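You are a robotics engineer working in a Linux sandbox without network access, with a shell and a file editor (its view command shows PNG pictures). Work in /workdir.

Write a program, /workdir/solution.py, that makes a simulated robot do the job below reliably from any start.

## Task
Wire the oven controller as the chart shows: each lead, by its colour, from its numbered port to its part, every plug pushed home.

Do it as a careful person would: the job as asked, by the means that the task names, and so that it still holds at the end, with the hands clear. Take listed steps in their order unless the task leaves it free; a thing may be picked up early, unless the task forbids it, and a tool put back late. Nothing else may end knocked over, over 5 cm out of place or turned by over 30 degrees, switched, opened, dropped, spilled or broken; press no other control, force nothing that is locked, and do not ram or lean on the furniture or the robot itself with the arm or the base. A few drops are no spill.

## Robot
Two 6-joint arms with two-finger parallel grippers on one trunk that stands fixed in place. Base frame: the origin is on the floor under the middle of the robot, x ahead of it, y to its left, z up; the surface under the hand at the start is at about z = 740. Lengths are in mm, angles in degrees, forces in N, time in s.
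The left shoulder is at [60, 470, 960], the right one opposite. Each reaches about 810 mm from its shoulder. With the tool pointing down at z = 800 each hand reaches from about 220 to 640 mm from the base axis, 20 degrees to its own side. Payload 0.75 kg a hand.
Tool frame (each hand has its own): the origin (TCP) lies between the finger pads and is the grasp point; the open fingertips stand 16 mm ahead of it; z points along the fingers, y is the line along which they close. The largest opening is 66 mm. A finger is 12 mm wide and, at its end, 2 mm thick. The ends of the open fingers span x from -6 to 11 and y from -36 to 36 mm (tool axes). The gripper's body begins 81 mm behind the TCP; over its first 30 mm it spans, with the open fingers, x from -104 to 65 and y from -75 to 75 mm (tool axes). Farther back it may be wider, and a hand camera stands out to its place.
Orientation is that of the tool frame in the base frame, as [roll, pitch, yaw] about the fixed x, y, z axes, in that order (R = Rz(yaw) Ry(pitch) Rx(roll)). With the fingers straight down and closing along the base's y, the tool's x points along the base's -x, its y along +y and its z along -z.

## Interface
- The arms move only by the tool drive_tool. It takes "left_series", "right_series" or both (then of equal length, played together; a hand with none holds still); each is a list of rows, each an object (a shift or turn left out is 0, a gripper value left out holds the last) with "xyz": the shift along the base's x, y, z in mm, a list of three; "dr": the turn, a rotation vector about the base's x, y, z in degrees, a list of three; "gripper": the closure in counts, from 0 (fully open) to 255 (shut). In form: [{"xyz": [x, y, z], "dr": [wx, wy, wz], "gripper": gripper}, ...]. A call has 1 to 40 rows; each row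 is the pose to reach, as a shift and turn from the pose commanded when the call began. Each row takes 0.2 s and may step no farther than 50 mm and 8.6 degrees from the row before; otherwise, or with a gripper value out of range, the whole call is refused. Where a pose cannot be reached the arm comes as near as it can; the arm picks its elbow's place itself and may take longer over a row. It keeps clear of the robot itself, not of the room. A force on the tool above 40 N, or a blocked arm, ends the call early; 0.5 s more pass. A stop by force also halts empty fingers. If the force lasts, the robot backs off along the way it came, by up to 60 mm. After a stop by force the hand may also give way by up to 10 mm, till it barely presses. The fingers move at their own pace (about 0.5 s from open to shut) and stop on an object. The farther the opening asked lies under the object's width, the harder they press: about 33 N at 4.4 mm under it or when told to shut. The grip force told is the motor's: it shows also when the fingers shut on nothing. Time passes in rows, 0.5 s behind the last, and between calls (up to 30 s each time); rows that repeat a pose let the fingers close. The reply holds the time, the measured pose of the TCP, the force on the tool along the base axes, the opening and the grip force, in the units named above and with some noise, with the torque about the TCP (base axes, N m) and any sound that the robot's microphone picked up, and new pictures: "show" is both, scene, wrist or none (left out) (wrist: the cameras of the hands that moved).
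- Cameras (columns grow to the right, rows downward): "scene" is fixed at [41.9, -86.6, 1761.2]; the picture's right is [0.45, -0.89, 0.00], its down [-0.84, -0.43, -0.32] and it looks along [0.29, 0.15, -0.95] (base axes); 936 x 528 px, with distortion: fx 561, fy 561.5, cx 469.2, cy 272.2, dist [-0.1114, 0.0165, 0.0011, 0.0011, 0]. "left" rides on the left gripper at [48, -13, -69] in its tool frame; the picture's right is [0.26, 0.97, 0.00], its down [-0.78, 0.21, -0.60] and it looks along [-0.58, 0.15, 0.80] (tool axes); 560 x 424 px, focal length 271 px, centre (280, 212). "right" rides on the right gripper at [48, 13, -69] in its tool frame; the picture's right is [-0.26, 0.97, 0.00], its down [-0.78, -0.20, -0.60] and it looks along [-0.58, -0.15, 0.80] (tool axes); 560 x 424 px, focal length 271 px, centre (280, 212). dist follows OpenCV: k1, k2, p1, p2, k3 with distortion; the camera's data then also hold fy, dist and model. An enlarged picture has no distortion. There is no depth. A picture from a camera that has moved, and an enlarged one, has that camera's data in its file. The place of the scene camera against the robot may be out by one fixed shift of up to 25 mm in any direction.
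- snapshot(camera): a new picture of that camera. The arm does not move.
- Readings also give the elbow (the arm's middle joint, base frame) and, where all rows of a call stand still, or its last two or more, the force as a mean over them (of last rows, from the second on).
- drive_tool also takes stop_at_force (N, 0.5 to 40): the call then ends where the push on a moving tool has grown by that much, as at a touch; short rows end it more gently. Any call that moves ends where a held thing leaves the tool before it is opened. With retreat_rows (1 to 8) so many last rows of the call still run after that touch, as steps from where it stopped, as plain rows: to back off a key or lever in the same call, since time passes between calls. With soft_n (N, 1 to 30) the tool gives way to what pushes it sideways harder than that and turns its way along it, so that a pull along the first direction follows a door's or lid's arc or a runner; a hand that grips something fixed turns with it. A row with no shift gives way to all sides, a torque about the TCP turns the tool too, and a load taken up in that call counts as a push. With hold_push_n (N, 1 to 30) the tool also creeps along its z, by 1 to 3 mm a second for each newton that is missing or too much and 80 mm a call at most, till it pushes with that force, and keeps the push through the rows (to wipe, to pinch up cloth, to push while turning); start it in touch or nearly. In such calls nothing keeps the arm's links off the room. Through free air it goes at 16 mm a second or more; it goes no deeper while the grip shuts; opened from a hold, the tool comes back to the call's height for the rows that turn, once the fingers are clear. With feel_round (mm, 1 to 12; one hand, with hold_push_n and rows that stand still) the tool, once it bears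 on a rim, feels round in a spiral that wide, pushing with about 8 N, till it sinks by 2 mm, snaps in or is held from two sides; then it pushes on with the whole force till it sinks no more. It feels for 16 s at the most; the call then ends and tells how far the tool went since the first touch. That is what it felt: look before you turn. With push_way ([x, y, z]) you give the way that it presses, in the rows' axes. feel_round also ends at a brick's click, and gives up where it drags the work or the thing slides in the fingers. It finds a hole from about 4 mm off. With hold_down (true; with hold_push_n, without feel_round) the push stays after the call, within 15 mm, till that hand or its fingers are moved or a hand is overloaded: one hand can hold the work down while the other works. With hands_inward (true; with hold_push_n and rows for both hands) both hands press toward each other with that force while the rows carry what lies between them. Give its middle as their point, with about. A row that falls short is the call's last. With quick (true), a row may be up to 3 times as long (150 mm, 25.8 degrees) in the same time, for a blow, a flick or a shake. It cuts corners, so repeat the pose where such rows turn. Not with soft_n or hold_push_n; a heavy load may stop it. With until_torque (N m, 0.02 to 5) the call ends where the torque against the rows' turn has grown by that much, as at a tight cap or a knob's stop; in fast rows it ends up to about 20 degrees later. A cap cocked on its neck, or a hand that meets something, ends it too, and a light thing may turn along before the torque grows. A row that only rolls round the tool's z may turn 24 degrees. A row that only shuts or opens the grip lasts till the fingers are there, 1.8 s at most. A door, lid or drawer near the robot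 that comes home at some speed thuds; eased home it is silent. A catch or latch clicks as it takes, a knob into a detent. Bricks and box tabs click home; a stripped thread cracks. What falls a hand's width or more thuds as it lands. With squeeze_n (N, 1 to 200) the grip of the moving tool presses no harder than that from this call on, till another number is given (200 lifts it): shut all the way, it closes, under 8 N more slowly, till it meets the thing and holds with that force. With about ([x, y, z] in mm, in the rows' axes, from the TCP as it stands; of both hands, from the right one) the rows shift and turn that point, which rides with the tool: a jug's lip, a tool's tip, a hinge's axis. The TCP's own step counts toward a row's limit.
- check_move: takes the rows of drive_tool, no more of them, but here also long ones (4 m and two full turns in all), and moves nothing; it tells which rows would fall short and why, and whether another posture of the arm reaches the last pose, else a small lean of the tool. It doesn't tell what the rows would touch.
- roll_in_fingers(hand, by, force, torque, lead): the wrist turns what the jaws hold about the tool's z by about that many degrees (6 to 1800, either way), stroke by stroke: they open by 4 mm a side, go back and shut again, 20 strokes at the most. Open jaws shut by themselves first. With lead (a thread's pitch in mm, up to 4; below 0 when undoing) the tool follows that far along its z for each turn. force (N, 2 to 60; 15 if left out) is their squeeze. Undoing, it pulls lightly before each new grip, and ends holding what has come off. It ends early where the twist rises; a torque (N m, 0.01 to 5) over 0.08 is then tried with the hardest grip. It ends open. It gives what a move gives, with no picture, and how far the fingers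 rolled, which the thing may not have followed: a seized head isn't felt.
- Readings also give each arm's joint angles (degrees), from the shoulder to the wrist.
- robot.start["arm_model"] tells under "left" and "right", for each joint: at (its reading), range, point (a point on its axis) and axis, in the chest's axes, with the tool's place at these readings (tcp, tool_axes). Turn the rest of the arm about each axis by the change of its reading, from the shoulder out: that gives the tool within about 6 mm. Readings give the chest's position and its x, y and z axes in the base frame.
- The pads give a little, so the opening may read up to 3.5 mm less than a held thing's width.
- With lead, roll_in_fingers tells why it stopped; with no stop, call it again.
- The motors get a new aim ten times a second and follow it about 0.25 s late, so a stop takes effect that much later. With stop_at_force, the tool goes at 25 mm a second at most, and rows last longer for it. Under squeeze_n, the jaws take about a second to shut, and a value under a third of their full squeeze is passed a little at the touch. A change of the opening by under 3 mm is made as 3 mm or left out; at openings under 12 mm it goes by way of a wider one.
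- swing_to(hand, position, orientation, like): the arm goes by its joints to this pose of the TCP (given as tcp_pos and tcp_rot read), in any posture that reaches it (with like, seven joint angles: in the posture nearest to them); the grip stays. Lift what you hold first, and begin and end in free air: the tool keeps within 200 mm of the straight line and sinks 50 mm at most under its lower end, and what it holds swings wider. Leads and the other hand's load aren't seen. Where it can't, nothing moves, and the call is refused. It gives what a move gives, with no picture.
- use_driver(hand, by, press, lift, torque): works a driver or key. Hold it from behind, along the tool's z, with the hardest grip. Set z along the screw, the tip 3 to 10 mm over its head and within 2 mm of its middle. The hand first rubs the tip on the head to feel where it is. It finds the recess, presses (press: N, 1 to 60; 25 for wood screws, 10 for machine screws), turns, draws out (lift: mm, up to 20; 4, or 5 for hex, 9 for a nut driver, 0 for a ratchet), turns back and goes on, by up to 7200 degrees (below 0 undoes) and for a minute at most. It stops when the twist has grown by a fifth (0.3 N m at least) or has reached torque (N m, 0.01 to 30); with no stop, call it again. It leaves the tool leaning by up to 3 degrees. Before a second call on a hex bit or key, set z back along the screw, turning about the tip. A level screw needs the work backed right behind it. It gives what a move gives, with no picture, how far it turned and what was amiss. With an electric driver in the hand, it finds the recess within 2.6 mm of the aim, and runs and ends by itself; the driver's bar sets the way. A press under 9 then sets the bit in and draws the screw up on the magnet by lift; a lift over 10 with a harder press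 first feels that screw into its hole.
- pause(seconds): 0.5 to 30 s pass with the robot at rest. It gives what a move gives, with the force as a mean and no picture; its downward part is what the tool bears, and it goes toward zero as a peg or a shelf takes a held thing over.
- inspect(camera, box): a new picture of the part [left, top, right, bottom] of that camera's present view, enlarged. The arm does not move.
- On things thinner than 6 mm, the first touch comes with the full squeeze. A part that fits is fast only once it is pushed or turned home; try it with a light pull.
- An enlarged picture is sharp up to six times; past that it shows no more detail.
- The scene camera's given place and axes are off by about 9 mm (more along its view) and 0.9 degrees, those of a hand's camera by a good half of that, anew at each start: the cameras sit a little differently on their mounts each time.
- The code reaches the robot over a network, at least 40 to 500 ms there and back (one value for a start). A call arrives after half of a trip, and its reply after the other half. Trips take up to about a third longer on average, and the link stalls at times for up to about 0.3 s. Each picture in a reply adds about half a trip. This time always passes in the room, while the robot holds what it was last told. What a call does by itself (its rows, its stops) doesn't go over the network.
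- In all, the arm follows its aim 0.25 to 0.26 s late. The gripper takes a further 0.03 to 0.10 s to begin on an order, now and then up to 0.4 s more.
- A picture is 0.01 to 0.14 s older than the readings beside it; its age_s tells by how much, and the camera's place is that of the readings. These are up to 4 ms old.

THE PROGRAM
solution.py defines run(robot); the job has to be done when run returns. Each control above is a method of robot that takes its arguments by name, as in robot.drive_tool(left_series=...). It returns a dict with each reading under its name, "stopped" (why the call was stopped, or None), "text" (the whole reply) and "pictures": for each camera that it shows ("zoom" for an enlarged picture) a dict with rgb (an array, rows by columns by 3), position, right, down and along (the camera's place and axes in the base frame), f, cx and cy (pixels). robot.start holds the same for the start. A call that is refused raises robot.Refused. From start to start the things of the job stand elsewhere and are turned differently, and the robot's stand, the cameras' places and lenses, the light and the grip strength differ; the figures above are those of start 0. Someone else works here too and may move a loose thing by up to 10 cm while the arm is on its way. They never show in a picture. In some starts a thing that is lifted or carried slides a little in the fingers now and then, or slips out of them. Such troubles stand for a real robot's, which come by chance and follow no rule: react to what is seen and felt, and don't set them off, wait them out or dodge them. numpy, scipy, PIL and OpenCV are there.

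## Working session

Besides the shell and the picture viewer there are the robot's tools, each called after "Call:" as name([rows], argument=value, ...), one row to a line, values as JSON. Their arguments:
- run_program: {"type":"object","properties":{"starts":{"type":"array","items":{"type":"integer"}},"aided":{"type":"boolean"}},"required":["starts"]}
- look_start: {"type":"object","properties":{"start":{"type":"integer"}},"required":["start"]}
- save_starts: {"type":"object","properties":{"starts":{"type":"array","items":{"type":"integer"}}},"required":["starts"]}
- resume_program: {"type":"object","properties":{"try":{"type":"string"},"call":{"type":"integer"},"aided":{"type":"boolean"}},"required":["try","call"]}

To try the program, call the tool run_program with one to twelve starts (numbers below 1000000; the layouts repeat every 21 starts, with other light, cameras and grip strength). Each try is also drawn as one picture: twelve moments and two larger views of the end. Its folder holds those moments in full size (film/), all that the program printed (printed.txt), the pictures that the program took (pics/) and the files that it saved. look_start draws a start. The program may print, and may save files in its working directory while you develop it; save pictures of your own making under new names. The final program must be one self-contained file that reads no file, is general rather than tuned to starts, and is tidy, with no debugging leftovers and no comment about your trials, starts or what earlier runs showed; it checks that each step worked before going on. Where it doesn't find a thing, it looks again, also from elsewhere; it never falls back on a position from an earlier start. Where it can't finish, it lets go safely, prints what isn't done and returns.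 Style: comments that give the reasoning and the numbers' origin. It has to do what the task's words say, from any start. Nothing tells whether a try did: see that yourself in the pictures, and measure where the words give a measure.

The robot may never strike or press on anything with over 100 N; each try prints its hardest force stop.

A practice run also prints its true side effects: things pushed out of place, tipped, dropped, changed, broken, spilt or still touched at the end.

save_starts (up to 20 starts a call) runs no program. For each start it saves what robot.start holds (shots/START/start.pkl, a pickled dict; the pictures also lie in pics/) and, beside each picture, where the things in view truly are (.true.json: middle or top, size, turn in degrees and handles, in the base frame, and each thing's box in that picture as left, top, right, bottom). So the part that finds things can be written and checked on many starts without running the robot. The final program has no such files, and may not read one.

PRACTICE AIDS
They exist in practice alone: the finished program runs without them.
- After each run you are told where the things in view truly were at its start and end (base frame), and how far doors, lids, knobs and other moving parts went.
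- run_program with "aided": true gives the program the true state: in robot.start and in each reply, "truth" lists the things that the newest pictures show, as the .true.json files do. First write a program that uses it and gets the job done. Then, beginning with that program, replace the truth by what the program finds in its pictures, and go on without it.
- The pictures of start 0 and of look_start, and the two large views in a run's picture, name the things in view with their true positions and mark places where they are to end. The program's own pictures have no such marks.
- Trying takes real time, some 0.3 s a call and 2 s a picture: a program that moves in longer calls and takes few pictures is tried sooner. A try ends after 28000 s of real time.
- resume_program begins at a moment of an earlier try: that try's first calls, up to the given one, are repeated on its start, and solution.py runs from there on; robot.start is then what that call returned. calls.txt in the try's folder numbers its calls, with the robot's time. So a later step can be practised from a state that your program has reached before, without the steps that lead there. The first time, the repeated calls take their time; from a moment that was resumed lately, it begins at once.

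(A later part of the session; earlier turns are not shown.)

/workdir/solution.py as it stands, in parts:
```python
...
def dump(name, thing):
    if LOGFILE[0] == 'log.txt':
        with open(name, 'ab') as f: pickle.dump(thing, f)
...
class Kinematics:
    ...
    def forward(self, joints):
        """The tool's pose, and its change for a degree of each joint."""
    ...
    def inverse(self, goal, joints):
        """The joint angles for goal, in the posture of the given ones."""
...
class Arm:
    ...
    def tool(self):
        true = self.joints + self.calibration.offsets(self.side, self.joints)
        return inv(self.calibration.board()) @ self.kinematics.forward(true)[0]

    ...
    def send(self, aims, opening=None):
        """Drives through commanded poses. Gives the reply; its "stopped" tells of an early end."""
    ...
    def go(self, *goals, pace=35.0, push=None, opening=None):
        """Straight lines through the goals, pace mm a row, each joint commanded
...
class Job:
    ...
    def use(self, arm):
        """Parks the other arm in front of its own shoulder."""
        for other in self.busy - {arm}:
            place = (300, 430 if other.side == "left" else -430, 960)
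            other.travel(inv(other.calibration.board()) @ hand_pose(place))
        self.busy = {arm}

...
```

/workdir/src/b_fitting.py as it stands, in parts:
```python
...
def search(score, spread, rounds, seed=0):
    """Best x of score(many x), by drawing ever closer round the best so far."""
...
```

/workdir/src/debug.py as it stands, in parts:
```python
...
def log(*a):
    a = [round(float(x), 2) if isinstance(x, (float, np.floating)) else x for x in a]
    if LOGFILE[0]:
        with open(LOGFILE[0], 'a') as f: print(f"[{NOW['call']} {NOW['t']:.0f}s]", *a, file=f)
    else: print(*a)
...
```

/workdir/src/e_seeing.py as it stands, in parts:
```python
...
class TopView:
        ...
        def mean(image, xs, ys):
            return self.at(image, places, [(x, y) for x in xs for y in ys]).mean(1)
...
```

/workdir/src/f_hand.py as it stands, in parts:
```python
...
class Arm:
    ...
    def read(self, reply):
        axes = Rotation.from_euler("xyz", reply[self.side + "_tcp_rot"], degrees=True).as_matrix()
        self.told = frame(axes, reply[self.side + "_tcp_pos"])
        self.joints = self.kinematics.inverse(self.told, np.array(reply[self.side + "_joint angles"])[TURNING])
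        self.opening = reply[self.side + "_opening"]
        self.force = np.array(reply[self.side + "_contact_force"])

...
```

Call:
run_program(starts=[0,11,3], aided=true)

```text
start 0: the program crashed; ended at 221 s after 186 calls; force stops 0; side effects: none; picture: runs/011_start0/film.png
truly, at the start (base frame, mm): red lead middle [321.0, 249.0, 744.0]; red plug middle [454.0, 271.0, 747.0], turned -90.0 degrees; red plug middle [443.0, 219.0, 747.0], turned -91.0 degrees; white lead middle [277.0, 137.0, 744.0]; white plug middle [406.0, 162.0, 747.0], turned -88.0 degrees; white plug middle [407.0, 108.0, 747.0], turned -93.0 degrees; blue lead middle [330.0, -5.0, 743.0]; blue plug middle [455.0, -54.0, 747.0], turned -118.0 degrees; blue plug middle [423.0, -89.0, 747.0], turned -123.0 degrees; yellow lead middle [301.0, -227.0, 743.0]; yellow plug middle [413.0, -156.0, 747.0], turned -69.0 degrees; yellow plug middle [432.0, -204.0, 747.0], turned -69.0 degrees; green lead middle [283.0, -357.0, 743.0]; green plug middle [382.0, -271.0, 747.0], turned -60.0 degrees; green plug middle [407.0, -316.0, 747.0], turned -60.0 degrees
truly, at the end (base frame, mm): red lead middle [327.0, 71.0, 754.0]; red plug middle [491.0, 20.0, 780.0], turned -90.0 degrees; red plug middle [349.0, -34.0, 747.0], turned -124.0 degrees; white lead middle [284.0, 113.0, 746.0]; white plug middle [416.0, 150.0, 747.0], turned -60.0 degrees; white plug middle [407.0, 108.0, 747.0], turned -89.0 degrees; blue lead middle [336.0, 4.0, 743.0]; blue plug middle [454.0, -55.0, 747.0], turned -122.0 degrees; blue plug middle [423.0, -89.0, 747.0], turned -125.0 degrees; yellow lead middle [371.0, 73.0, 755.0]; yellow plug middle [491.0, -20.0, 780.0], turned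 -90.0 degrees; green lead middle [283.0, -357.0, 743.0]; green plug middle [382.0, -271.0, 747.0], turned -60.0 degrees; green plug middle [407.0, -316.0, 747.0], turned -60.0 degrees; wiring chart middle [759.0, -26.0, 873.0], turned -92.0 degrees
Traceback (most recent call last):
  File "solution.py", line 1453, in run
    plain_run(Tape(robot))
    ~~~~~~~~~^^^^^^^^^^^^^
  File "solution.py", line 1446, in run
    job.wire()
    ~~~~~~~~^^
  File "solution.py", line 1433, in wire
    self.advance(colour)
    ~~~~~~~~~~~~^^^^^^^^
  File "solution.py", line 1393, in advance
    self.seek(colour, near)
    ~~~~~~~~~^^^^^^^^^^^^^^
  File "solution.py", line 1262, in seek
    self.look_at(self.nearest_arm(y), np.array([x, y, 0]), height)
                 ~~~~~~~~~~~~~~~~^^^
  File "solution.py", line 1245, in nearest_arm
    return self.arms[carry(self.arms[0].calibration.board(), y * Y)[1] < 0]
           ~~~~~~~~~^^^^^^^^^^^^^^^^^^^^^^^^^^^^^^^^^^^^^^^^^^^^^^^^^^^^^^^
TypeError: list indices must be integers or slices, not numpy.bool

start 11: the program crashed; ended at 536 s after 405 calls; force stops 5, the hardest at 40 N; side effects: none; picture: runs/011_start11/film.png
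truly, at the start (base frame, mm): red lead middle [323.0, 230.0, 743.0]; red plug middle [423.0, 314.0, 747.0], turned -62.0 degrees; red plug middle [449.0, 269.0, 747.0], turned -62.0 degrees; white lead middle [312.0, 176.0, 745.0]; white plug middle [440.0, 145.0, 747.0], turned -114.0 degrees; white plug middle [421.0, 99.0, 747.0], turned -110.0 degrees; blue lead middle [324.0, 9.0, 743.0]; blue plug middle [447.0, -34.0, 747.0], turned -121.0 degrees; blue plug middle [421.0, -78.0, 747.0], turned -121.0 degrees; yellow lead middle [301.0, -144.0, 743.0]; yellow plug middle [430.0, -172.0, 747.0], turned -113.0 degrees; yellow plug middle [410.0, -219.0, 747.0], turned -113.0 degrees; green lead middle [314.0, -292.0, 743.0]; green plug middle [444.0, -301.0, 747.0], turned -105.0 degrees; green plug middle [431.0, -351.0, 747.0], turned -105.0 degrees
truly, at the end (base frame, mm): red lead middle [382.0, -127.0, 756.0]; red plug middle [491.0, 20.0, 780.0], turned -90.0 degrees; red plug middle [490.0, -280.0, 780.0], turned -90.0 degrees; white lead middle [284.0, 88.0, 743.0]; white plug middle [421.0, 138.0, 747.0], turned -77.0 degrees; white plug middle [390.0, 112.0, 747.0], turned -63.0 degrees; blue lead middle [374.0, -42.0, 760.0]; blue plug middle [478.0, 100.0, 780.0], turned -89.0 degrees; blue plug middle [491.0, -175.0, 780.0], turned -90.0 degrees; yellow lead middle [408.0, 100.0, 769.0]; yellow plug middle [481.0, 205.0, 780.0], turned -90.0 degrees; yellow plug middle [491.0, -20.0, 780.0], turned -90.0 degrees; green lead middle [374.0, 175.0, 765.0]; green plug middle [481.0, 330.0, 780.0], turned -90.0 degrees; green plug middle [490.0, 60.0, 780.0], turned -90.0 degrees; wiring chart middle [748.0, 154.0, 873.0], turned -102.0 degrees
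Trying again: stopped in row 8 (left hand): the force on the tool passed its limit at 40 N (the readings are from after the stop); the commanded pose is now the measured one
Traceback (most recent call last):
  File "solution.py", line 1453, in run
    plain_run(Tape(robot))
    ~~~~~~~~~^^^^^^^^^^^^^
  File "solution.py", line 1446, in run
    job.wire()
    ~~~~~~~~^^
  File "solution.py", line 1433, in wire
    self.advance(colour)
    ~~~~~~~~~~~~^^^^^^^^
  File "solution.py", line 1393, in advance
    self.seek(colour, near)
    ~~~~~~~~~^^^^^^^^^^^^^^
  File "solution.py", line 1262, in seek
    self.look_at(self.nearest_arm(y), np.array([x, y, 0]), height)
                 ~~~~~~~~~~~~~~~~^^^
  File "solution.py", line 1245, in nearest_arm
    return self.arms[carry(self.arms[0].calibration.board(), y * Y)[1] < 0]
           ~~~~~~~~~^^^^^^^^^^^^^^^^^^^^^^^^^^^^^^^^^^^^^^^^^^^^^^^^^^^^^^^
TypeError: list indices must be integers or slices, not numpy.bool

start 3: the program crashed; ended at 281 s after 200 calls; force stops 1, the hardest at 40 N; side effects: none; picture: runs/011_start3/film.png
truly, at the start (base frame, mm): red lead middle [323.0, 383.0, 743.0]; red plug middle [453.0, 390.0, 747.0], turned -98.0 degrees; red plug middle [446.0, 339.0, 747.0], turned -98.0 degrees; white lead middle [321.0, 132.0, 743.0]; white plug middle [423.0, 207.0, 747.0], turned -62.0 degrees; white plug middle [452.0, 171.0, 747.0], turned -67.0 degrees; blue lead middle [281.0, 3.0, 743.0]; blue plug middle [407.0, -4.0, 747.0], turned -106.0 degrees; blue plug middle [402.0, -57.0, 747.0], turned -106.0 degrees; yellow lead middle [323.0, -122.0, 743.0]; yellow plug middle [454.0, -144.0, 747.0], turned -111.0 degrees; yellow plug middle [435.0, -192.0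, 747.0], turned -111.0 degrees; green lead middle [306.0, -307.0, 743.0]; green plug middle [436.0, -307.0, 747.0], turned -102.0 degrees; green plug middle [426.0, -358.0, 747.0], turned -102.0 degrees
truly, at the end (base frame, mm): red lead middle [323.0, 383.0, 743.0]; red plug middle [453.0, 390.0, 747.0], turned -98.0 degrees; red plug middle [446.0, 339.0, 747.0], turned -98.0 degrees; white lead middle [252.0, 22.0, 744.0]; white plug middle [307.0, 51.0, 753.0], turned 104.0 degrees; white plug middle [252.0, -85.0, 751.0], turned -69.0 degrees; blue lead middle [377.0, -36.0, 756.0]; blue plug middle [490.0, 100.0, 780.0], turned -90.0 degrees; blue plug middle [490.0, -175.0, 780.0], turned -91.0 degrees; yellow lead middle [369.0, 74.0, 778.0]; yellow plug middle [491.0, 205.0, 780.0], turned -89.0 degrees; yellow plug middle [480.0, -20.0, 780.0], turned -90.0 degrees; green lead middle [306.0, -307.0, 743.0]; green plug middle [436.0, -307.0, 747.0], turned -102.0 degrees; green plug middle [426.0, -358.0, 747.0], turned -102.0 degrees
Trying again: the left arm fell short
Traceback (most recent call last):
  File "solution.py", line 1453, in run
    plain_run(Tape(robot))
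    ~~~~~~~~~^^^^^^^^^^^^^
  File "solution.py", line 1446, in run
    job.wire()
    ~~~~~~~~^^
  File "solution.py", line 1433, in wire
    self.advance(colour)
    ~~~~~~~~~~~~^^^^^^^^
  File "solution.py", line 1393, in advance
    self.seek(colour, near)
    ~~~~~~~~~^^^^^^^^^^^^^^
  File "solution.py", line 1262, in seek
    self.look_at(self.nearest_arm(y), np.array([x, y, 0]), height)
                 ~~~~~~~~~~~~~~~~^^^
  File "solution.py", line 1245, in nearest_arm
    return self.arms[carry(self.arms[0].calibration.board(), y * Y)[1] < 0]
           ~~~~~~~~~^^^^^^^^^^^^^^^^^^^^^^^^^^^^^^^^^^^^^^^^^^^^^^^^^^^^^^^
TypeError: list indices must be integers or slices, not numpy.bool
```

View /workdir/runs/011_start11/film.png

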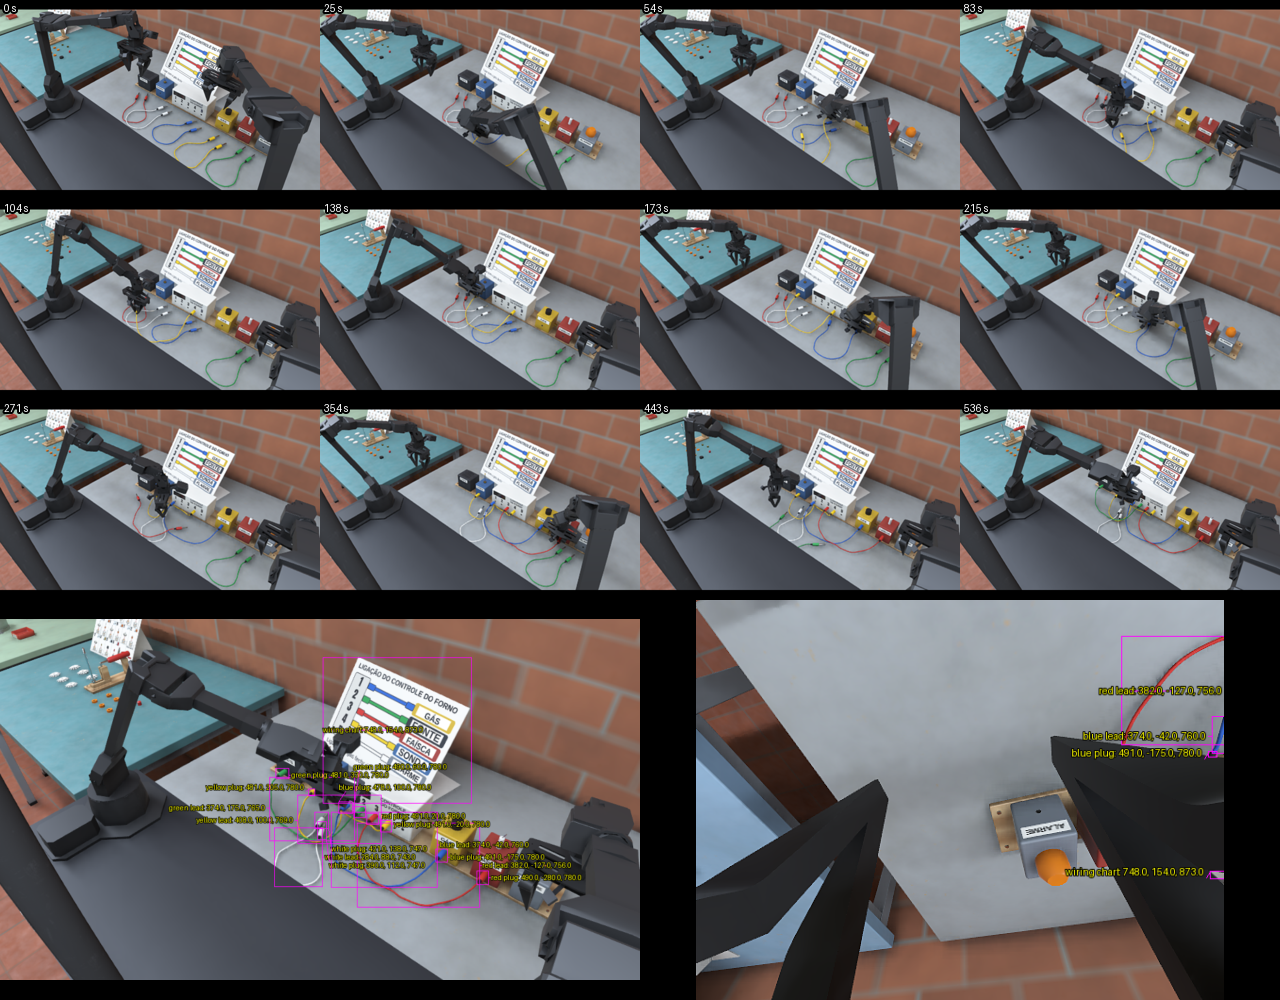

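```bash
cd /workdir
grep -E "MOVE|TROUBLE|seat|at grasp|entry|stopped" runs/011_start11/log.txt | cut -c1-230
```

```text
[10 10s] MOVE yellow [ -73.14 -188.07  -22.59] right (30, 0) [-210.   -4.    0.] 2.91
[12 13s] MOVE yellow [ -72.97 -187.81  -23.  ] right (30, 0) [-210.   -4.    0.] 2.91
[17 21s] at grasp [-0.01 -0.1  -0.38  0.97  0.72  0.54] 12.5
[25 33s] MOVE yellow [ -93.42 -235.59  -23.36] right (30, 0) port 4 1.29
[27 36s] MOVE yellow [ -95.7  -232.03  -33.15] right (30, 0) port 4 1.29
[32 44s] at grasp [ 0.31 -0.38  0.02  1.24  1.06  0.54] 12.2
[35 48s] entry port 4 0.42 14
[56 70s] send right 2 [-16.77 -42.95  52.67] q [ 52.  48.  73. -30.  34.  75.] lag [-3.79 -0.03 -2.88 -0.07  0.33 -1.35] F [-4.5 -7.5  0.3] 12.2 stopped in row 2 (right hand): the force on the tool passed its limit at 40 N (the re
[61 76s] seat port 4 -0.08
[61 76s] MOVE yellow [-208.62   -4.54   38.97] left (20, 0) SONDA 0.25
[64 83s] MOVE yellow [-205.74   -2.7    55.68] left (0, 0) [-192.  172.    0.] 2.53
[70 93s] at grasp [ 0.32 -0.15 -0.32  0.16 -0.78  0.12] 12.5
[78 108s] MOVE yellow [-182.29  178.46   61.6 ] left (25, 0) SONDA 0.0
[80 109s] MOVE yellow [-182.05  178.42   62.92] left (25, 0) SONDA 0.0
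[86 119s] at grasp [-0.05  0.04 -0.15 -0.89  0.54  0.05] 12.5
[89 124s] entry SONDA 0.02 0
[106 142s] send left 2 [-26.97 184.53  50.7 ] q [ 40.  32. 103. -34.  30.  67.] lag [-1.42  1.02 -3.09 -1.7  -0.23 -0.2 ] F [-0.7 -1.5  4.7] 12.5 stopped in row 2 (left hand): the force on the tool passed its limit at 40 N (the re
[111 149s] seat SONDA 10.08
[111 149s] MOVE blue [-81.47 -94.36 -30.71] right (25, 0) GAS 0.65
[114 155s] MOVE blue [-82.25 -93.03 -31.53] right (25, 0) GAS 0.7
[119 163s] at grasp [ 0.09 -0.38 -0.05  1.3   0.98  0.21] 12.5
[122 167s] entry GAS 0.05 0
[150 197s] seat GAS -0.16
[150 197s] MOVE blue [-55.74 -48.81 -29.81] left (30, 0) port 1 0.53
[153 204s] MOVE blue [-55.61 -50.8   25.37] right (30, 0) port 1 2.36
[156 210s] MOVE blue [-54.69 -52.    20.46] right (30, 0) port 1 2.36
[161 216s] at grasp [ 0.03 -0.05 -0.03 -0.42  1.29  0.84] 12.2
[164 221s] entry port 1 2.06 28
[178 236s] send right 2 [-34.53  75.75  48.98] q [ 65.  65.  52. -73.  39. 127.] lag [-1.36  0.   -0.23 -0.32  0.06 -0.5 ] F [-3.3 -5.5  2.3] 12.5 stopped in row 2 (right hand): the force on the tool passed its limit at 40 N (the 
[183 244s] seat port 1 11.94
[183 244s] MOVE red [-54.1  244.51  28.6 ] left (30, 0) [-120.  -36.    0.] 4.09
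[186 250s] MOVE red [-54.19 244.21  27.86] left (30, 0) [-120.  -36.    0.] 4.08
[192 258s] at grasp [-0.   -0.39  0.02  1.58 -0.13  1.65] 12.2
[200 271s] MOVE red [-79.45 290.14  27.96] left (30, 0) port 3 2.04
[202 273s] MOVE red [-82.81 275.84  59.95] left (30, 0) port 3 2.04
[207 281s] at grasp [ 0.   -0.15  0.02 -0.16 -0.77  0.73] 12.5
[210 287s] entry port 3 0.3 -7
[220 296s] entry port 3 0.31 -7
[246 325s] seat port 3 0.59
[246 325s] MOVE red [-117.77  -34.53  -38.29] right (20, 0) FAISCA 0.99
[249 332s] MOVE red [-118.62  -34.1   -34.49] right (20, 0) FAISCA 0.87
[256 342s] at grasp [0.25 0.16 0.27 0.05 0.84 2.49] 12.5
[259 346s] entry FAISCA 0.01 0
[281 370s] seat FAISCA 1.16
[281 370s] MOVE green [ -59.29 -318.37  -15.52] right (30, 0) [-120.   12.    0.] 8.86
[283 372s] MOVE green [ -59.19 -318.24  -15.28] right (30, 0) [-120.   12.    0.] 8.85
[290 380s] at grasp [ 0.07 -0.16 -0.01 -0.1   0.23  0.27] 12.5
[298 394s] MOVE green [ -72.81 -368.36  -15.73] right (15, 0) [-210.  -84.  -25.] 5.93
[300 397s] MOVE green [ -82.76 -326.62  -65.52] right (8, 0) [-210.  -84.  -25.] 5.92
[306 406s] at grasp [-0.07  0.09  0.04 -0.13 -0.73 -0.11] 12.5
[314 418s] MOVE green [-128.55    8.68    7.55] left (30, 0) [-174.  156.    0.] 2.77
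[317 424s] MOVE green [-128.96    7.32    4.25] left (30, 0) [-174.  156.    0.] 2.77
[322 432s] at grasp [-0.43 -0.08 -0.02  0.62 -1.21  0.03] 12.5
[330 443s] MOVE green [-209.24  -84.95  -24.37] left (30, 0) port 2 0.26
[332 446s] MOVE green [-203.61  -82.58  -51.46] left (30, 0) port 2 0.26
[338 452s] at grasp [-0.13 -0.03 -0.12 -0.58 -0.97  0.44] 12.5
[341 457s] entry port 2 0.13 0
[365 483s] seat port 2 0.89
[365 483s] MOVE green [-173.78  155.91    7.01] left (25, 0) FONTE 0.07
[367 486s] MOVE green [-172.36  154.87   24.51] left (25, 0) FONTE 0.07
[372 493s] at grasp [ 0.03 -0.1   0.34  1.24 -0.31  0.01] 12.5
[375 498s] entry FONTE 0.11 7
[389 512s] send left 2 [-26.39 308.3   51.04] q [ 27.  25. 116. -43.  26.  62.] lag [-0.97  0.26 -1.32 -2.84 -1.04  1.45] F [-1.9 -0.6  5.7] 12.5 stopped in row 2 (left hand): the force on the tool passed its limit at 40 N (the re
[394 518s] seat FONTE 10.32
[394 518s] MOVE white [-83.3   79.21  22.15] left (30, 0) [-210. -132.  -25.] 5.54
[396 521s] MOVE white [-83.35  79.08  20.77] left (30, 0) [-210. -132.  -25.] 5.54
[401 528s] at grasp [-0.41 -0.03 -0.15  0.53 -1.89  0.75] 12.5
[403 532s] send left 13 [-98.61  30.59  88.42] q [ 61.  40.  80. -34.  54.  86.] lag [ 13.25  11.65 -11.94   5.57 -17.24 -15.04] F [ 7.6 -8.2 -2.9] 12.8 stopped in row 8 (left hand): the force on the tool passed its limit at 40 N 
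[405 536s] TROUBLE stopped in row 8 (left hand): the force on the tool passed its limit at 40 N (the readings are from after the stop); the commanded pose is now the measured one
```

```bash
cd /workdir && cat > dev/push.py <<'E'
import sys,re
for fn in sys.argv[1:]:
    L=open(fn+'/log.txt').read().split('\n'); last=''
    for l in L:
        if ' send ' in l: last=l
        if 'entry' in l or 'seat' in l or 'TROUBLE' in l: print('\n'+l[:100],end=' ')
        if 'PUSH' in l:
            m=re.search(r'PUSH (\S+) \[\s*(\S+)\s+(\S+)\s+(\S+)\s*\] (\S+) (\S+)',l); F=re.search(r'F \[\s*(\S+)\s+(\S+)\s+(\S+)\s*\]',last)
            print(f"{float(m[2]):.0f}/{float(m[1]):.0f}/{-float(F[1]):.0f}"+('*' if m[6]!='None' else '')+('!' if 'stopped' in last else ''),end=' ')
E
python3 dev/push.py runs/011_start11 runs/011_start0 runs/011_start3; echo; sed -n '/^\[90 /,/^\[111 /p' runs/011_start11/log.txt | grep -v miss | cut -c1-200
```

```text
[35 48s] entry port 4 0.42 14 1/0/10 2/0/12 6/2/10 11/2/14 11/2/16 12/5/19 17/8/18 18/8/22 19/8/24 19/10/29 20/12/25 21/15/30 23/15/29 25/15/32 26/15/31 29/18/32 31/18/4*! 
[61 76s] seat port 4 -0.08 
[89 124s] entry SONDA 0.02 0 1/0/5 3/0/14 7/0/10 10/0/12 11/0/18 12/2/15 14/2/20 14/2/25 18/5/15 19/5/20 20/5/30 20/8/30 20/10/1! 
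[111 149s] seat SONDA 10.08 
[122 167s] entry GAS 0.05 0 2/0/10 3/0/13 4/0/9 7/0/9 8/0/10 10/0/11 11/0/13 12/2/14 14/5/17 16/5/17 18/5/19 19/5/24 19/8/15 20/10/30 21/12/27 23/15/29 25/15/30 28/15/26 31/15/32* 
[150 197s] seat GAS -0.16 
[164 221s] entry port 1 2.06 28 -0/0/9 2/0/13 2/0/14 4/2/-7 9/2/9 12/2/17 15/2/18 15/2/11 17/5/3 18/5/3! 
[183 244s] seat port 1 11.94 
[210 287s] entry port 3 0.3 -7 1/0/11 1/0/10 1/2/13 
[220 296s] entry port 3 0.31 -7 -1/0/9 3/2/12 8/2/12 11/2/13 13/2/16 14/2/17 15/2/18 16/2/16 18/5/19 19/5/23 19/5/26 20/8/16 21/10/11 23/12/27 25/12/28 28/12/27 30/12/29* 
[246 325s] seat port 3 0.59 
[259 346s] entry FAISCA 0.01 0 1/0/11 2/0/19 7/2/5 12/2/16 16/2/16 18/2/18 19/2/21 20/5/28 20/8/27 21/10/30 24/12/26 27/12/28 30/12/28* 
[281 370s] seat FAISCA 1.16 
[341 457s] entry port 2 0.13 0 2/0/10 2/0/15 5/2/10 8/2/9 12/2/14 14/2/14 16/2/14 18/2/15 19/2/18 21/5/21 21/5/22 25/8/18 27/8/22 28/8/21 30/8/21* 
[365 483s] seat port 2 0.89 
[375 498s] entry FONTE 0.11 7 1/0/13 1/0/18 4/2/7 10/2/12 15/2/15 18/2/19 19/2/27 19/5/31 20/8/30 20/10/2! 
[394 518s] seat FONTE 10.32 
[405 536s] TROUBLE stopped in row 8 (left hand): the force on the tool passed its limit at 40 N (the 
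[35 43s] entry port 4 0.31 7 1/0/11 2/0/15 2/2/14 
[45 51s] entry port 4 0.38 7 2/0/11 3/0/12 3/0/12 6/2/12 9/2/12 11/2/15 12/2/11 15/5/17 17/5/18 19/5/20 19/5/21 20/8/24 22/10/20 23/10/21 25/12/26 28/12/25 30/12/26* 
[71 78s] seat port 4 -0.4 
[101 125s] entry SONDA 0.06 0 -1/0/10 1/0/9 2/0/14 2/2/21 
[112 134s] entry SONDA 0.07 0 0/0/9 2/0/13 2/0/16 6/2/11 10/2/11 14/2/13 17/2/13 19/2/16 20/2/18 22/5/21 25/5/18 26/5/20 27/8/21 30/8/20* 
[135 158s] seat SONDA 0.14 
[163 197s] entry port 3 0.36 -14 -1/0/11 0/0/10 4/2/8 9/2/11 12/2/15 15/2/15 17/2/18 18/2/19 19/5/20 20/8/25 23/10/16 25/10/22 27/10/24 30/10/23* 
[186 221s] seat port 3 0.41 
[36 51s] entry port 4 0.38 14 1/0/10 4/0/10 5/0/10 7/0/11 8/0/11 10/0/12 11/0/15 12/2/19 15/5/14 16/5/17 18/5/19 18/5/21 19/8/23 19/10/28 20/12/27 20/15/2! 
[61 81s] seat port 4 10.35 
[72 102s] entry SONDA 0.15 0 1/0/12 4/0/9 7/0/12 10/0/13 12/0/15 14/0/16 17/0/15 18/0/18 19/0/21 20/2/22 20/5/26 23/8/26 27/8/24 29/8/24 31/8/30* 
[96 131s] seat SONDA -0.04 
[106 145s] entry port 1 0.0 0 0/0/10 2/0/10 5/0/12 8/0/12 10/0/10 11/0/11 13/2/16 14/2/16 16/2/17 17/2/17 19/2/19 19/5/23 21/8/26 23/8/21 23/8/24 26/10/23 27/10/28 28/10/26 30/10/26* 
[134 179s] seat port 1 1.15 
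[145 199s] entry GAS 0.03 0 -0/0/9 2/0/11 5/0/11 7/0/11 10/0/10 11/0/15 12/0/15 14/2/17 16/2/18 17/2/18 19/5/18 19/5/20 20/8/29 21/10/32 23/12/30 25/12/31 29/12/30 30/12/30* 
[172 231s] seat GAS 0.98 
[200 281s] TROUBLE the left arm fell short 
[90 125s] send left 2 [-59.69 189.73  49.16] q [ 42.  29. 110. -40.  28.  75.] lag [ 0.04  1.82 -2.51 -0.44  1.35  0.06] F [-8.9  7.9  4.2] 12.5 
[91 125s] picture left 271
[91 125s] locate left [-0.04 -0.02 -0.1   0.15 -0.63 -0.19] 80 0.95 True
[92 127s] send left 2 [-54.66 185.56  49.9 ] q [ 42.  29. 109. -39.  29.  74.] lag [ 0.13  1.61 -2.23 -0.12  0.84  0.11] F [-6.6  5.5  3.7] 12.5 
[93 128s] send left 2 [-49.77 183.8   49.18] q [ 42.  30. 108. -39.  28.  73.] lag [-0.07  1.46 -2.32  0.26  0.85 -0.23] F [-8.1  6.7  2.9] 12.5 
[94 129s] send left 2 [-46.24 183.2   52.57] q [ 42.  30. 107. -38.  29.  72.] lag [-0.2   0.08 -1.84 -0.22  0.59  0.17] F [-5.2  4.8 -3.8] 12.5 
[94 129s] PUSH 0.0 [  1.23 183.39  41.63] 0.05 None
[95 130s] send left 2 [-44.49 184.3   51.03] q [ 41.  30. 107. -37.  29.  71.] lag [-0.15  1.68 -2.34 -0.23  0.54 -0.26] F [-14.5   9.3   6.6] 12.5 
[95 130s] PUSH 0.0 [  2.94 184.66  39.94] -0.14 None
[96 131s] send left 2 [-40.78 184.62  50.54] q [ 41.  30. 106. -37.  29.  71.] lag [-0.01  1.45 -2.11 -0.19  0.75 -0.4 ] F [-9.8  9.9  4.7] 12.5 
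[96 131s] PUSH 0.0 [  6.69 184.96  39.62] 0.07 None
[97 132s] send left 2 [-37.51 184.51  50.59] q [ 41.  31. 105. -36.  30.  70.] lag [-0.01  1.44 -1.96 -0.47  0.79  0.02] F [-11.5   8.7   3.6] 12.5 
[97 132s] PUSH 0.0 [  9.9  185.01  39.43] -0.21 None
[98 133s] send left 2 [-36.6  184.52  49.71] q [ 41.  31. 105. -36.  30.  69.] lag [-0.2   1.54 -2.35 -0.69  0.44 -0.07] F [-18.4  12.7   8. ] 12.5 
[98 133s] PUSH 0.0 [ 10.81 184.78  38.48] -0.3 None
[99 134s] send left 2 [-35.2  184.63  50.11] q [ 41.  31. 105. -36.  29.  70.] lag [-0.47  0.18 -2.61 -0.49  0.51 -0.47] F [-14.7   9.5  -0.6] 12.5 
[99 134s] PUSH 2.5 [ 12.24 184.93  39.04] -0.1 None
[100 135s] send left 2 [-33.68 184.43  50.21] q [ 40.  31. 105. -36.  30.  70.] lag [-0.51  1.39 -2.52 -0.04  0.68 -0.84] F [-19.7  12.7   9.8] 12.5 
[100 135s] PUSH 2.5 [ 13.75 185.01  39.14] -0.11 None
[101 136s] send left 2 [-33.27 184.23  50.01] q [ 40.  31. 104. -36.  30.  70.] lag [-0.63  1.42 -2.6  -0.08  0.25 -1.1 ] F [-25.1  15.6   9.8] 12.5 
[101 136s] PUSH 2.5 [ 14.14 184.96  38.86] -0.21 None
[102 137s] send left 2 [-29.58 184.84  51.2 ] q [ 40.  32. 104. -35.  30.  68.] lag [-0.4   0.04 -2.3  -1.43  0.26  0.8 ] F [-15.4   7.3  -2. ] 12.5 
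[102 137s] PUSH 5.0 [ 17.81 185.21  39.92] -0.37 None
[103 138s] send left 2 [-28.2  184.95  50.99] q [ 40.  32. 104. -35.  30.  68.] lag [-0.68  1.41 -2.85 -0.99  0.5  -0.3 ] F [-20.2   9.2   7.6] 12.5 
[103 138s] PUSH 5.0 [ 19.23 185.38  39.86] -0.17 None
[104 139s] send left 2 [-27.49 184.65  50.69] q [ 40.  32. 103. -35.  30.  67.] lag [-0.79  1.38 -2.82 -1.03  0.51 -0.21] F [-29.5  14.1   9.6] 12.5 
[104 139s] PUSH 5.0 [ 19.92 185.02  39.49] -0.27 None
[105 140s] send left 2 [-27.08 184.44  50.68] q [ 40.  32. 103. -34.  30.  67.] lag [-1.15  1.16 -2.89 -1.32 -0.12 -0.23] F [-30.   12.6  10.1] 12.5 
[105 140s] PUSH 7.5 [ 20.31 184.94  39.4 ] -0.37 None
[106 142s] send left 2 [-26.97 184.53  50.7 ] q [ 40.  32. 103. -34.  30.  67.] lag [-1.42  1.02 -3.09 -1.7  -0.23 -0.2 ] F [-0.7 -1.5  4.7] 12.5 stopped in row 2 (left hand): the force on the tool pa
[106 142s] PUSH 10.0 [ 20.4  185.15  39.33] -0.47 None
[107 143s] send left 2 [-27.1  184.21  51.03] q [ 40.  32. 102. -34.  31.  67.] lag [-0.12  0.35 -1.48 -0.17  0.02 -0.15] F [-16.5  11.7   1.8] 12.5 
[108 145s] send left 1 [-27.09 184.11  51.04] q [ 40.  32. 102. -34.  31.  67.] lag [-0.1   0.34 -1.41 -0.42 -0.05 -0.07] F [ 1.2 -2.3  1. ] 22.7 
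[109 146s] send left 3 [-29.85 179.21 102.61] q [ 41.  26. 101. -29.  38.  62.] lag [ 0.07 -1.53  0.05 -0.12 -0.23  0.55] F [ 0.1  0.4 -8. ] 22.7 
[110 149s] send left 11 [-65.96 190.94 101.92] q [35. 29. 92. -1. 60.  1.] lag [ 0.08  0.7   0.57 -0.83 -0.57  0.36] F [ 2.9 -2.7  3.6] 65.6 
[111 149s] picture left 271
```

```bash
cd /workdir && cat > dev/replay.py <<'E'
# usage: replay(run) -> runs that run's own solution.py on its tape, with hooks
import sys,pickle,numpy as np
def load(run, own=True):
    G={'__name__':'sol'}; exec(open(f'{run}/solution.py' if own else '/workdir/solution.py').read(),G); G['LOGFILE'][0]=None
    return G
def play(G, run, upto=None):
    try: G['plain_run'](G['Tape'](None, f'{run}/tape.pkl', upto))
    except G['TapeEnd'] as e: print('tape end', e)
    except Exception as e: print('crash', repr(e))
E
cat > dev/t21.py <<'E'
import sys; sys.path.insert(0,'dev')
from replay import *
out=[]
for run in sys.argv[1:]:
    G=load(run); G['log']=lambda *a:None
    Arm=G['Arm']; send=Arm.send; go=Arm.go; ctx={}
    def go2(self,*g,**k):
        ctx['push']=k.get('push'); r=go(self,*g,**k); ctx['push']='send'; return r
    def send2(self,aims,opening=None):
        q0=self.joints.copy(); r=send(self,aims,opening)
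        lag=self.kinematics.inverse(self.aim,self.joints)-self.joints
        S=self.kinematics.forward(self.joints)[1]
        out.append(dict(run=run,n=G['NOW']['call'],side=self.side,q0=q0,q=self.joints.copy(),lag=lag,F=self.force.copy(),M=np.array(r[self.side+'_torque']),S=S,stopped=r['stopped'],push=ctx.get('push'),tool=self.tool(),heard=r.get('heard')))
        return r
    Arm.send=send2; Arm.go=go2
    play(G,run)
pickle.dump(out,open('tmp/sends.pkl','wb')); print(len(out))
E
time python3 dev/t21.py runs/011_start11 runs/011_start0 runs/011_start3 && cat > dev/t22.py <<'E'
import pickle,numpy as np
import matplotlib; matplotlib.use('Agg'); import matplotlib.pyplot as plt
D=pickle.load(open('tmp/sends.pkl','rb'))
fig,ax=plt.subplots(4,6,figsize=(20,12))
for i,(run,side) in enumerate([('runs/011_start0','left'),('runs/011_start0','right'),('runs/011_start3','left'),('runs/011_start3','right')]):
    E=[d for d in D if d['run']==run and d['side']==side and not d['stopped']]
    tau=np.array([-(d['S'][:3].T@d['M']+np.degrees(d['S'][3:].T)@d['F']/1000) for d in E]); lag=np.array([d['lag'] for d in E])
    for j in range(6):
        ax[i,j].scatter(lag[:,j],tau[:,j],c=np.arange(len(E)),s=9); ax[i,j].grid(); ax[i,j].set_title(f'{run[-7:]} {side} J{j}')
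plt.tight_layout(); plt.savefig('tmp/k.png',dpi=70)
E
python3 dev/t22.py
```

```text
Trying again: stopped in row 8 (left hand): the force on the tool passed its limit at 40 N (the readings are from after the stop); the commanded pose is now the measured one
crash TypeError('list indices must be integers or slices, not numpy.bool')
crash TypeError('list indices must be integers or slices, not numpy.bool')
Trying again: the left arm fell short
crash TypeError('list indices must be integers or slices, not numpy.bool')
643
real	0m45.169s
user	0m41.560s
sys	0m3.290s
Traceback (most recent call last):
  File "/workdir/dev/t22.py", line 2, in <module>
    import matplotlib; matplotlib.use('Agg'); import matplotlib.pyplot as plt
    ^^^^^^^^^^^^^^^^^
ModuleNotFoundError: No module named 'matplotlib'
```

```bash
cd /workdir && cat > dev/plot.py <<'E'
import cv2,numpy as np
def scatter(x,y,c=None,title='',size=(300,250),line=False):
    x,y=np.asarray(x,float),np.asarray(y,float); W,H=size; im=np.full((H,W,3),255,np.uint8)
    x0,x1,y0,y1=x.min(),x.max()+1e-9,y.min(),y.max()+1e-9
    u=(35+(x-x0)/(x1-x0)*(W-45)).astype(int); v=(H-20-(y-y0)/(y1-y0)*(H-40)).astype(int)
    c=np.zeros(len(x)) if c is None else (np.asarray(c,float)-np.min(c))/(np.ptp(c)+1e-9)
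    col=cv2.applyColorMap(np.uint8(c*255)[:,None],cv2.COLORMAP_JET)[:,0]
    if x0<0<x1: k=int(35-x0/(x1-x0)*(W-45)); im[:,k]=200
    if y0<0<y1: k=int(H-20+y0/(y1-y0)*(H-40)); im[k]=200
    for a,b,k in zip(u,v,col): cv2.circle(im,(a,b),2,k.tolist(),-1)
    for t,p in ((title,(40,12)),(f'{x0:.1f}',(30,H-4)),(f'{x1:.1f}',(W-40,H-4)),(f'{y0:.1f}',(0,H-20)),(f'{y1:.1f}',(0,24))): cv2.putText(im,t,p,0,.4,(0,0,0),1)
    cv2.rectangle(im,(0,0),(W-1,H-1),(0,0,0)); return im
def grid(rows,fn): cv2.imwrite(fn,np.vstack([np.hstack(r) for r in rows]))
E
cat > dev/t22.py <<'E'
import pickle,numpy as np,sys; sys.path.insert(0,'dev'); from plot import *
D=pickle.load(open('tmp/sends.pkl','rb')); rows=[]
for i,(run,side) in enumerate([('runs/011_start0','left'),('runs/011_start0','right'),('runs/011_start3','left'),('runs/011_start11','right')]):
    E=[d for d in D if d['run']==run and d['side']==side and not d['stopped'] and np.abs(d['lag']).max()<7]
    tau=np.array([-(d['S'][:3].T@d['M']+np.degrees(d['S'][3:].T)@d['F']/1000) for d in E]); lag=np.array([d['lag'] for d in E])
    rows.append([scatter(lag[:,j],tau[:,j],np.arange(len(E)),f'{run[-7:]} {side} J{j}',(260,230)) for j in range(6)])
grid(rows,'tmp/k.png')
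E
python3 dev/t22.py
```

```text
(no output)
```

View /workdir/tmp/k.png

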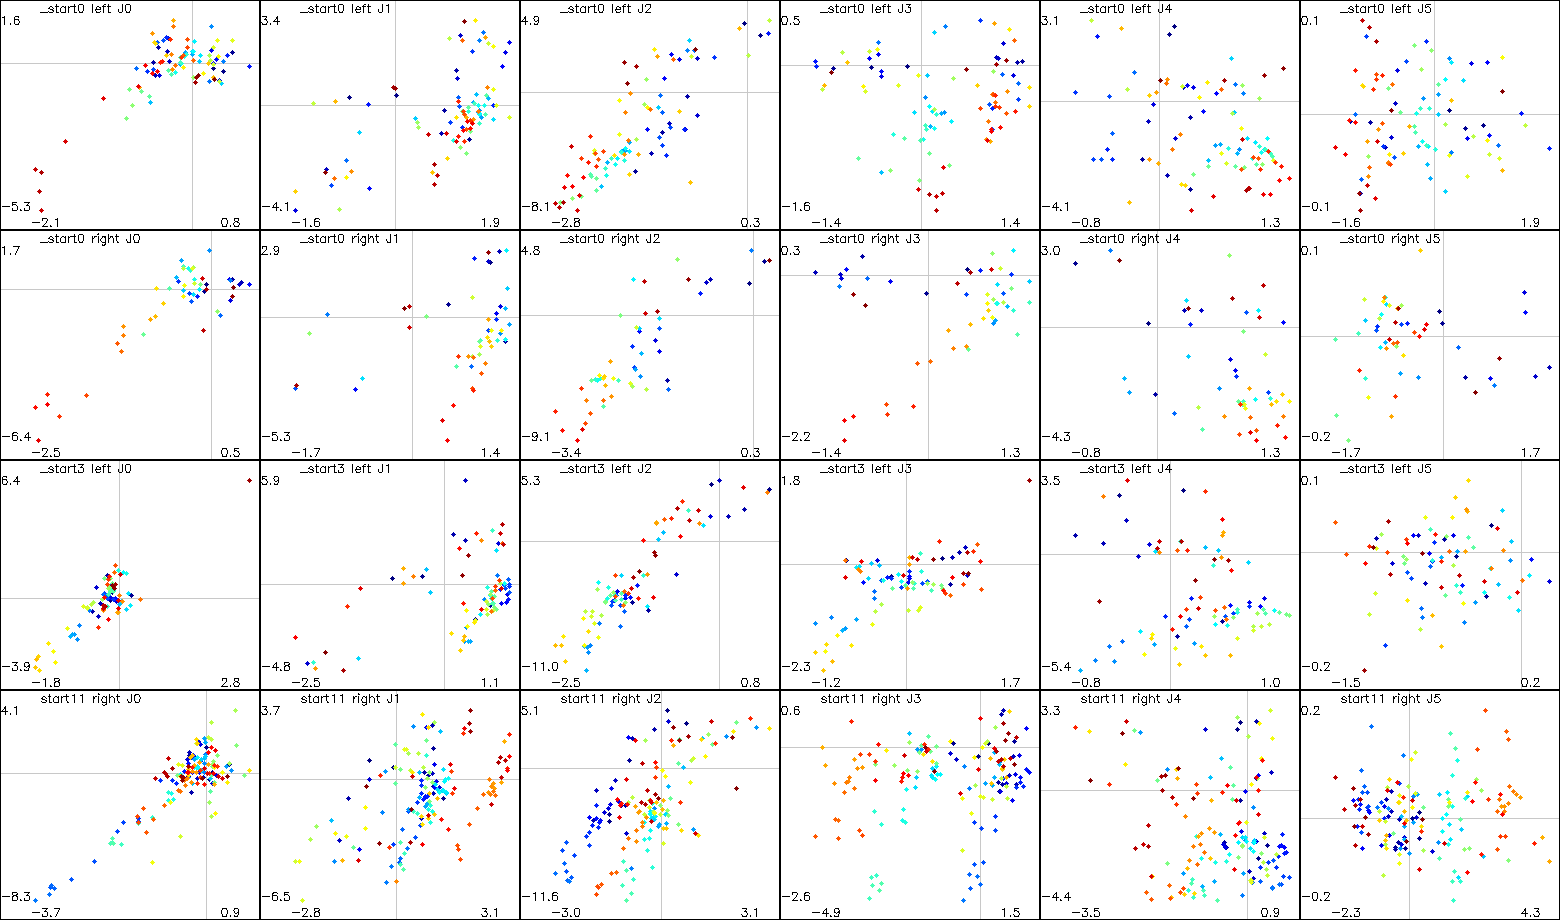

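```bash
cd /workdir && cat > dev/t23.py <<'E'
import pickle,numpy as np,sys; sys.path.insert(0,'dev'); from plot import *
np.set_printoptions(suppress=True,precision=2,linewidth=200)
D=pickle.load(open('tmp/sends.pkl','rb')); groups=[];g=[]
for d in D:
    if isinstance(d['push'],float) and not d['stopped']: g.append(d)
    else:
        if len(g)>9: groups.append(g)
        g=[]
A=[]
for k,g in enumerate(groups):
    tau=np.array([-(d['S'][:3].T@d['M']+np.degrees(d['S'][3:].T)@d['F']/1000) for d in g]); lag=np.array([d['lag'] for d in g]); dq=np.array([d['q']-d['q0'] for d in g])
    main=np.sign(dq.sum(0)); ok=(dq*main>0.03)[:,1:3].all(1)
    sl=[np.polyfit(lag[ok,j],tau[ok,j],1)[0] for j in range(6)]
    print(g[0]['run'][-7:],g[0]['side'],g[0]['tool'][1,3].round(),ok.sum(),len(g),'dq',dq.sum(0),'slopes',np.array(sl),'free F',g[1]['F'])
    A.append((lag[ok]-lag[ok].mean(0),tau[ok]-tau[ok].mean(0),np.full(ok.sum(),k)))
    if k in(3,):
        for d,t,l,s in zip(g,tau,lag,dq): print(d['push'],d['F'],d['M'],'tau',t,'lag',l,'dq',s)
lag,tau,c=(np.concatenate(x) for x in zip(*A))
grid([[scatter(lag[:,j],tau[:,j],c,f'J{j} {np.polyfit(lag[:,j],tau[:,j],1)[0]:.1f}',(300,300)) for j in range(5)]],'tmp/k.png')
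E
python3 dev/t23.py
```

```text
start11 right -43.0 15 16 dq [-2.87  3.13 -6.58  4.84  1.56 -7.62] slopes [2.75 3.92 4.3  1.06 1.09 0.01] free F [-12.3 -14.6   3.5]
start11 left 183.0 11 12 dq [-2.07  2.17 -4.87  4.07  1.93 -5.68] slopes [3.09 2.89 4.99 0.49 2.07 0.11] free F [-14.5   9.3   6.6]
start11 right -194.0 18 19 dq [-2.71  3.26 -6.51  2.99  1.63 -6.01] slopes [2.78 3.22 6.08 0.98 1.59 0.05] free F [-12.6 -10.7   6.1]
start11 left 1.0 14 17 dq [-2.79  3.48 -7.38  3.14  2.48 -5.78] slopes [2.66 3.35 3.47 1.05 1.46 0.04] free F [-11.5  14.6   3. ]
0.0 [-9.3 15.5  3.1] [-0.38  0.02 -0.11] tau [ 1.68 -0.94 -4.62 -0.56 -2.77 -0.1 ] lag [-0.08 -0.07 -0.54  0.67  0.71 -0.86] dq [-0.01  0.13 -0.19 -0.3   0.26  0.09]
2.5 [-11.5  14.6   3. ] [-0.31 -0.11 -0.21] tau [ 0.31 -1.01 -4.73 -0.63 -2.67  0.03] lag [-0.2  -0.29  0.14 -0.19  0.11  0.1 ] dq [-0.45  0.19 -0.99  0.73  0.61 -1.13]
2.5 [-11.7  16.2   2.5] [-0.15 -0.08 -0.06] tau [ 1.08 -1.69 -5.47 -0.63 -3.23 -0.02] lag [-0.13 -0.26  0.04 -0.2  -0.16  0.15] dq [-0.49  0.44 -0.85  0.45 -0.09 -0.91]
2.5 [-12.9  16.3   2.9] [-0.34  0.02 -0.17] tau [ 0.51 -1.48 -5.45 -0.82 -3.1  -0.03] lag [-0.29 -0.09 -0.24 -0.36  0.35  0.16] dq [-0.3   0.36 -0.8   0.65  0.31 -0.96]
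2.5 [-16.   18.2   2.5] [-0.25 -0.14 -0.11] tau [-0.04 -2.25 -6.61 -1.   -3.65 -0.02] lag [-0.51  0.   -0.51 -0.11  0.35 -0.64] dq [-0.03  0.21 -0.34 -0.26  0.15  0.27]
2.5 [-16.6  18.4   4.6] [-0.24 -0.19 -0.14] tau [-0.24 -1.07 -6.03 -0.87 -3.62  0.01] lag [-0.52 -0.07 -0.4   0.2   0.15 -0.73] dq [-0.12  0.23 -0.42  0.12  0.15 -0.18]
2.5 [-17.6  19.1   3.9] [-0.14 -0.12 -0.07] tau [-0.31 -1.79 -6.74 -1.01 -3.97 -0.  ] lag [-0.44 -0.   -0.42 -0.28 -0.09 -0.5 ] dq [-0.22  0.11 -0.34  0.63  0.05 -0.53]
2.5 [-15.9  15.9   3.8] [-0.21  0.   -0.01] tau [-0.76 -1.26 -5.63 -1.09 -3.3  -0.1 ] lag [-0.49  0.11 -0.67 -0.47  0.12 -0.16] dq [-0.07  0.03 -0.04 -0.02 -0.03 -0.58]
5.0 [-19.1  17.3   3.1] [-0.17 -0.07 -0.21] tau [-1.8  -2.17 -6.78 -1.27 -3.66  0.1 ] lag [-0.93 -0.21 -0.35 -0.68 -0.01  0.02] dq [-0.11  0.28 -0.59  0.15  0.41 -0.32]
5.0 [-23.4  21.7   5.2] [-0.22 -0.18 -0.08] tau [-1.81 -1.82 -7.88 -1.46 -4.58 -0.03] lag [-1.01 -0.23 -0.32 -0.58 -0.62 -0.26] dq [-0.07  0.21 -0.41  0.11  0.14 -0.04]
5.0 [-25.7  23.7   7.1] [-0.19 -0.24 -0.1 ] tau [-2.06 -1.16 -8.14 -1.46 -4.99  0.01] lag [-1.12 -0.27 -0.22 -0.62 -0.89 -0.37] dq [-0.    0.18 -0.38  0.19  0.34 -0.12]
7.5 [-16.1   8.    6.3] [-0.21  0.04  0.09] tau [-3.91  1.28 -2.75 -1.32 -1.79 -0.19] lag [-1.56 -0.39  0.54 -1.12 -0.83 -0.36] dq [-0.07  0.03 -0.    0.15 -0.09 -0.07]
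10.0 [-10.7  -4.3   6.6] [0.36 0.25 0.43] tau [-6.14  3.09  0.92 -1.18  0.1  -0.21] lag [-1.98 -0.51  0.2  -1.22 -0.6  -0.32] dq [-0.09  0.02  0.05 -0.09 -0.27 -0.09]
12.5 [-27.   16.7   2.9] [0.31 0.34 0.1 ] tau [-5.21 -3.63 -8.74 -2.35 -4.56  0.04] lag [-2.29 -0.66 -0.77 -1.46 -0.26  0.11] dq [-0.27  0.13 -0.19  0.11 -0.33 -0.61]
12.5 [-27.6  17.4   1.6] [-0.21  0.03 -0.27] tau [-5.53 -3.96 -8.84 -2.34 -4.12  0.12] lag [-2.37 -0.6  -0.82 -1.24  0.09 -0.22] dq [-0.13  0.23 -0.54  0.26  0.37 -0.15]
12.5 [-26.9  18.3   1.9] [-0.28  0.17 -0.17] tau [-4.7  -3.87 -8.81 -2.38 -4.3  -0.01] lag [-2.35 -0.88 -0.35 -1.38 -0.34 -0.28] dq [-0.16  0.47 -0.85  0.06  0.37 -0.24]
12.5 [-28.9  21.    2.7] [-0.1   0.07 -0.2 ] tau [-4.47 -4.04 -9.65 -2.25 -4.99  0.11] lag [-2.4  -0.8  -0.53 -0.94 -0.68 -0.6 ] dq [-0.2   0.25 -0.5   0.17  0.11 -0.21]
start11 right -300.0 12 13 dq [-2.12  3.4  -6.6   3.66  1.98 -6.02] slopes [ 2.41  2.19  4.56  0.01  2.18 -0.09] free F [-18.7  -7.8   6.4]
start11 left 40.0 14 15 dq [-2.84  3.35 -6.65  2.57  1.21 -5.73] slopes [2.65 4.32 1.99 0.92 1.43 0.13] free F [-15.4  16.5   5.2]
_start0 right -43.0 16 17 dq [-2.94  3.31 -6.91  3.53  2.32 -6.65] slopes [2.92 5.29 3.53 0.91 0.02 0.11] free F [-11.7 -13.1   4.4]
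_start0 left 184.0 13 14 dq [-3.04  2.89 -6.16  5.3   0.76 -8.1 ] slopes [2.12 2.39 4.13 0.24 1.   0.01] free F [-13.3  10.2   5.5]
_start0 left 3.0 14 14 dq [-2.87  3.23 -6.62  4.32  1.7  -6.81] slopes [2.67 2.45 5.52 0.94 1.31 0.06] free F [-10.4  14.9   2.4]
_start3 right -43.0 14 15 dq [-2.01  2.17 -4.52  3.81  1.04 -5.45] slopes [ 2.58  1.93  1.95  0.63  0.66 -0.08] free F [-10.1 -12.    3.2]
_start3 left 185.0 15 15 dq [-2.62  3.8  -7.37  2.74  2.98 -5.84] slopes [2.74 4.1  7.34 0.82 2.03 0.06] free F [-9.4  7.5  3.5]
_start3 left 80.0 19 19 dq [-2.91  3.32 -6.51  2.25  1.77 -5.27] slopes [2.82 3.31 4.93 0.95 1.38 0.07] free F [-10.5  12.8   2.2]
_start3 right -196.0 18 18 dq [-2.63  3.33 -6.61  2.96  1.67 -5.73] slopes [2.56 3.25 7.34 0.94 1.99 0.04] free F [-11.2  -8.2   3.5]
```

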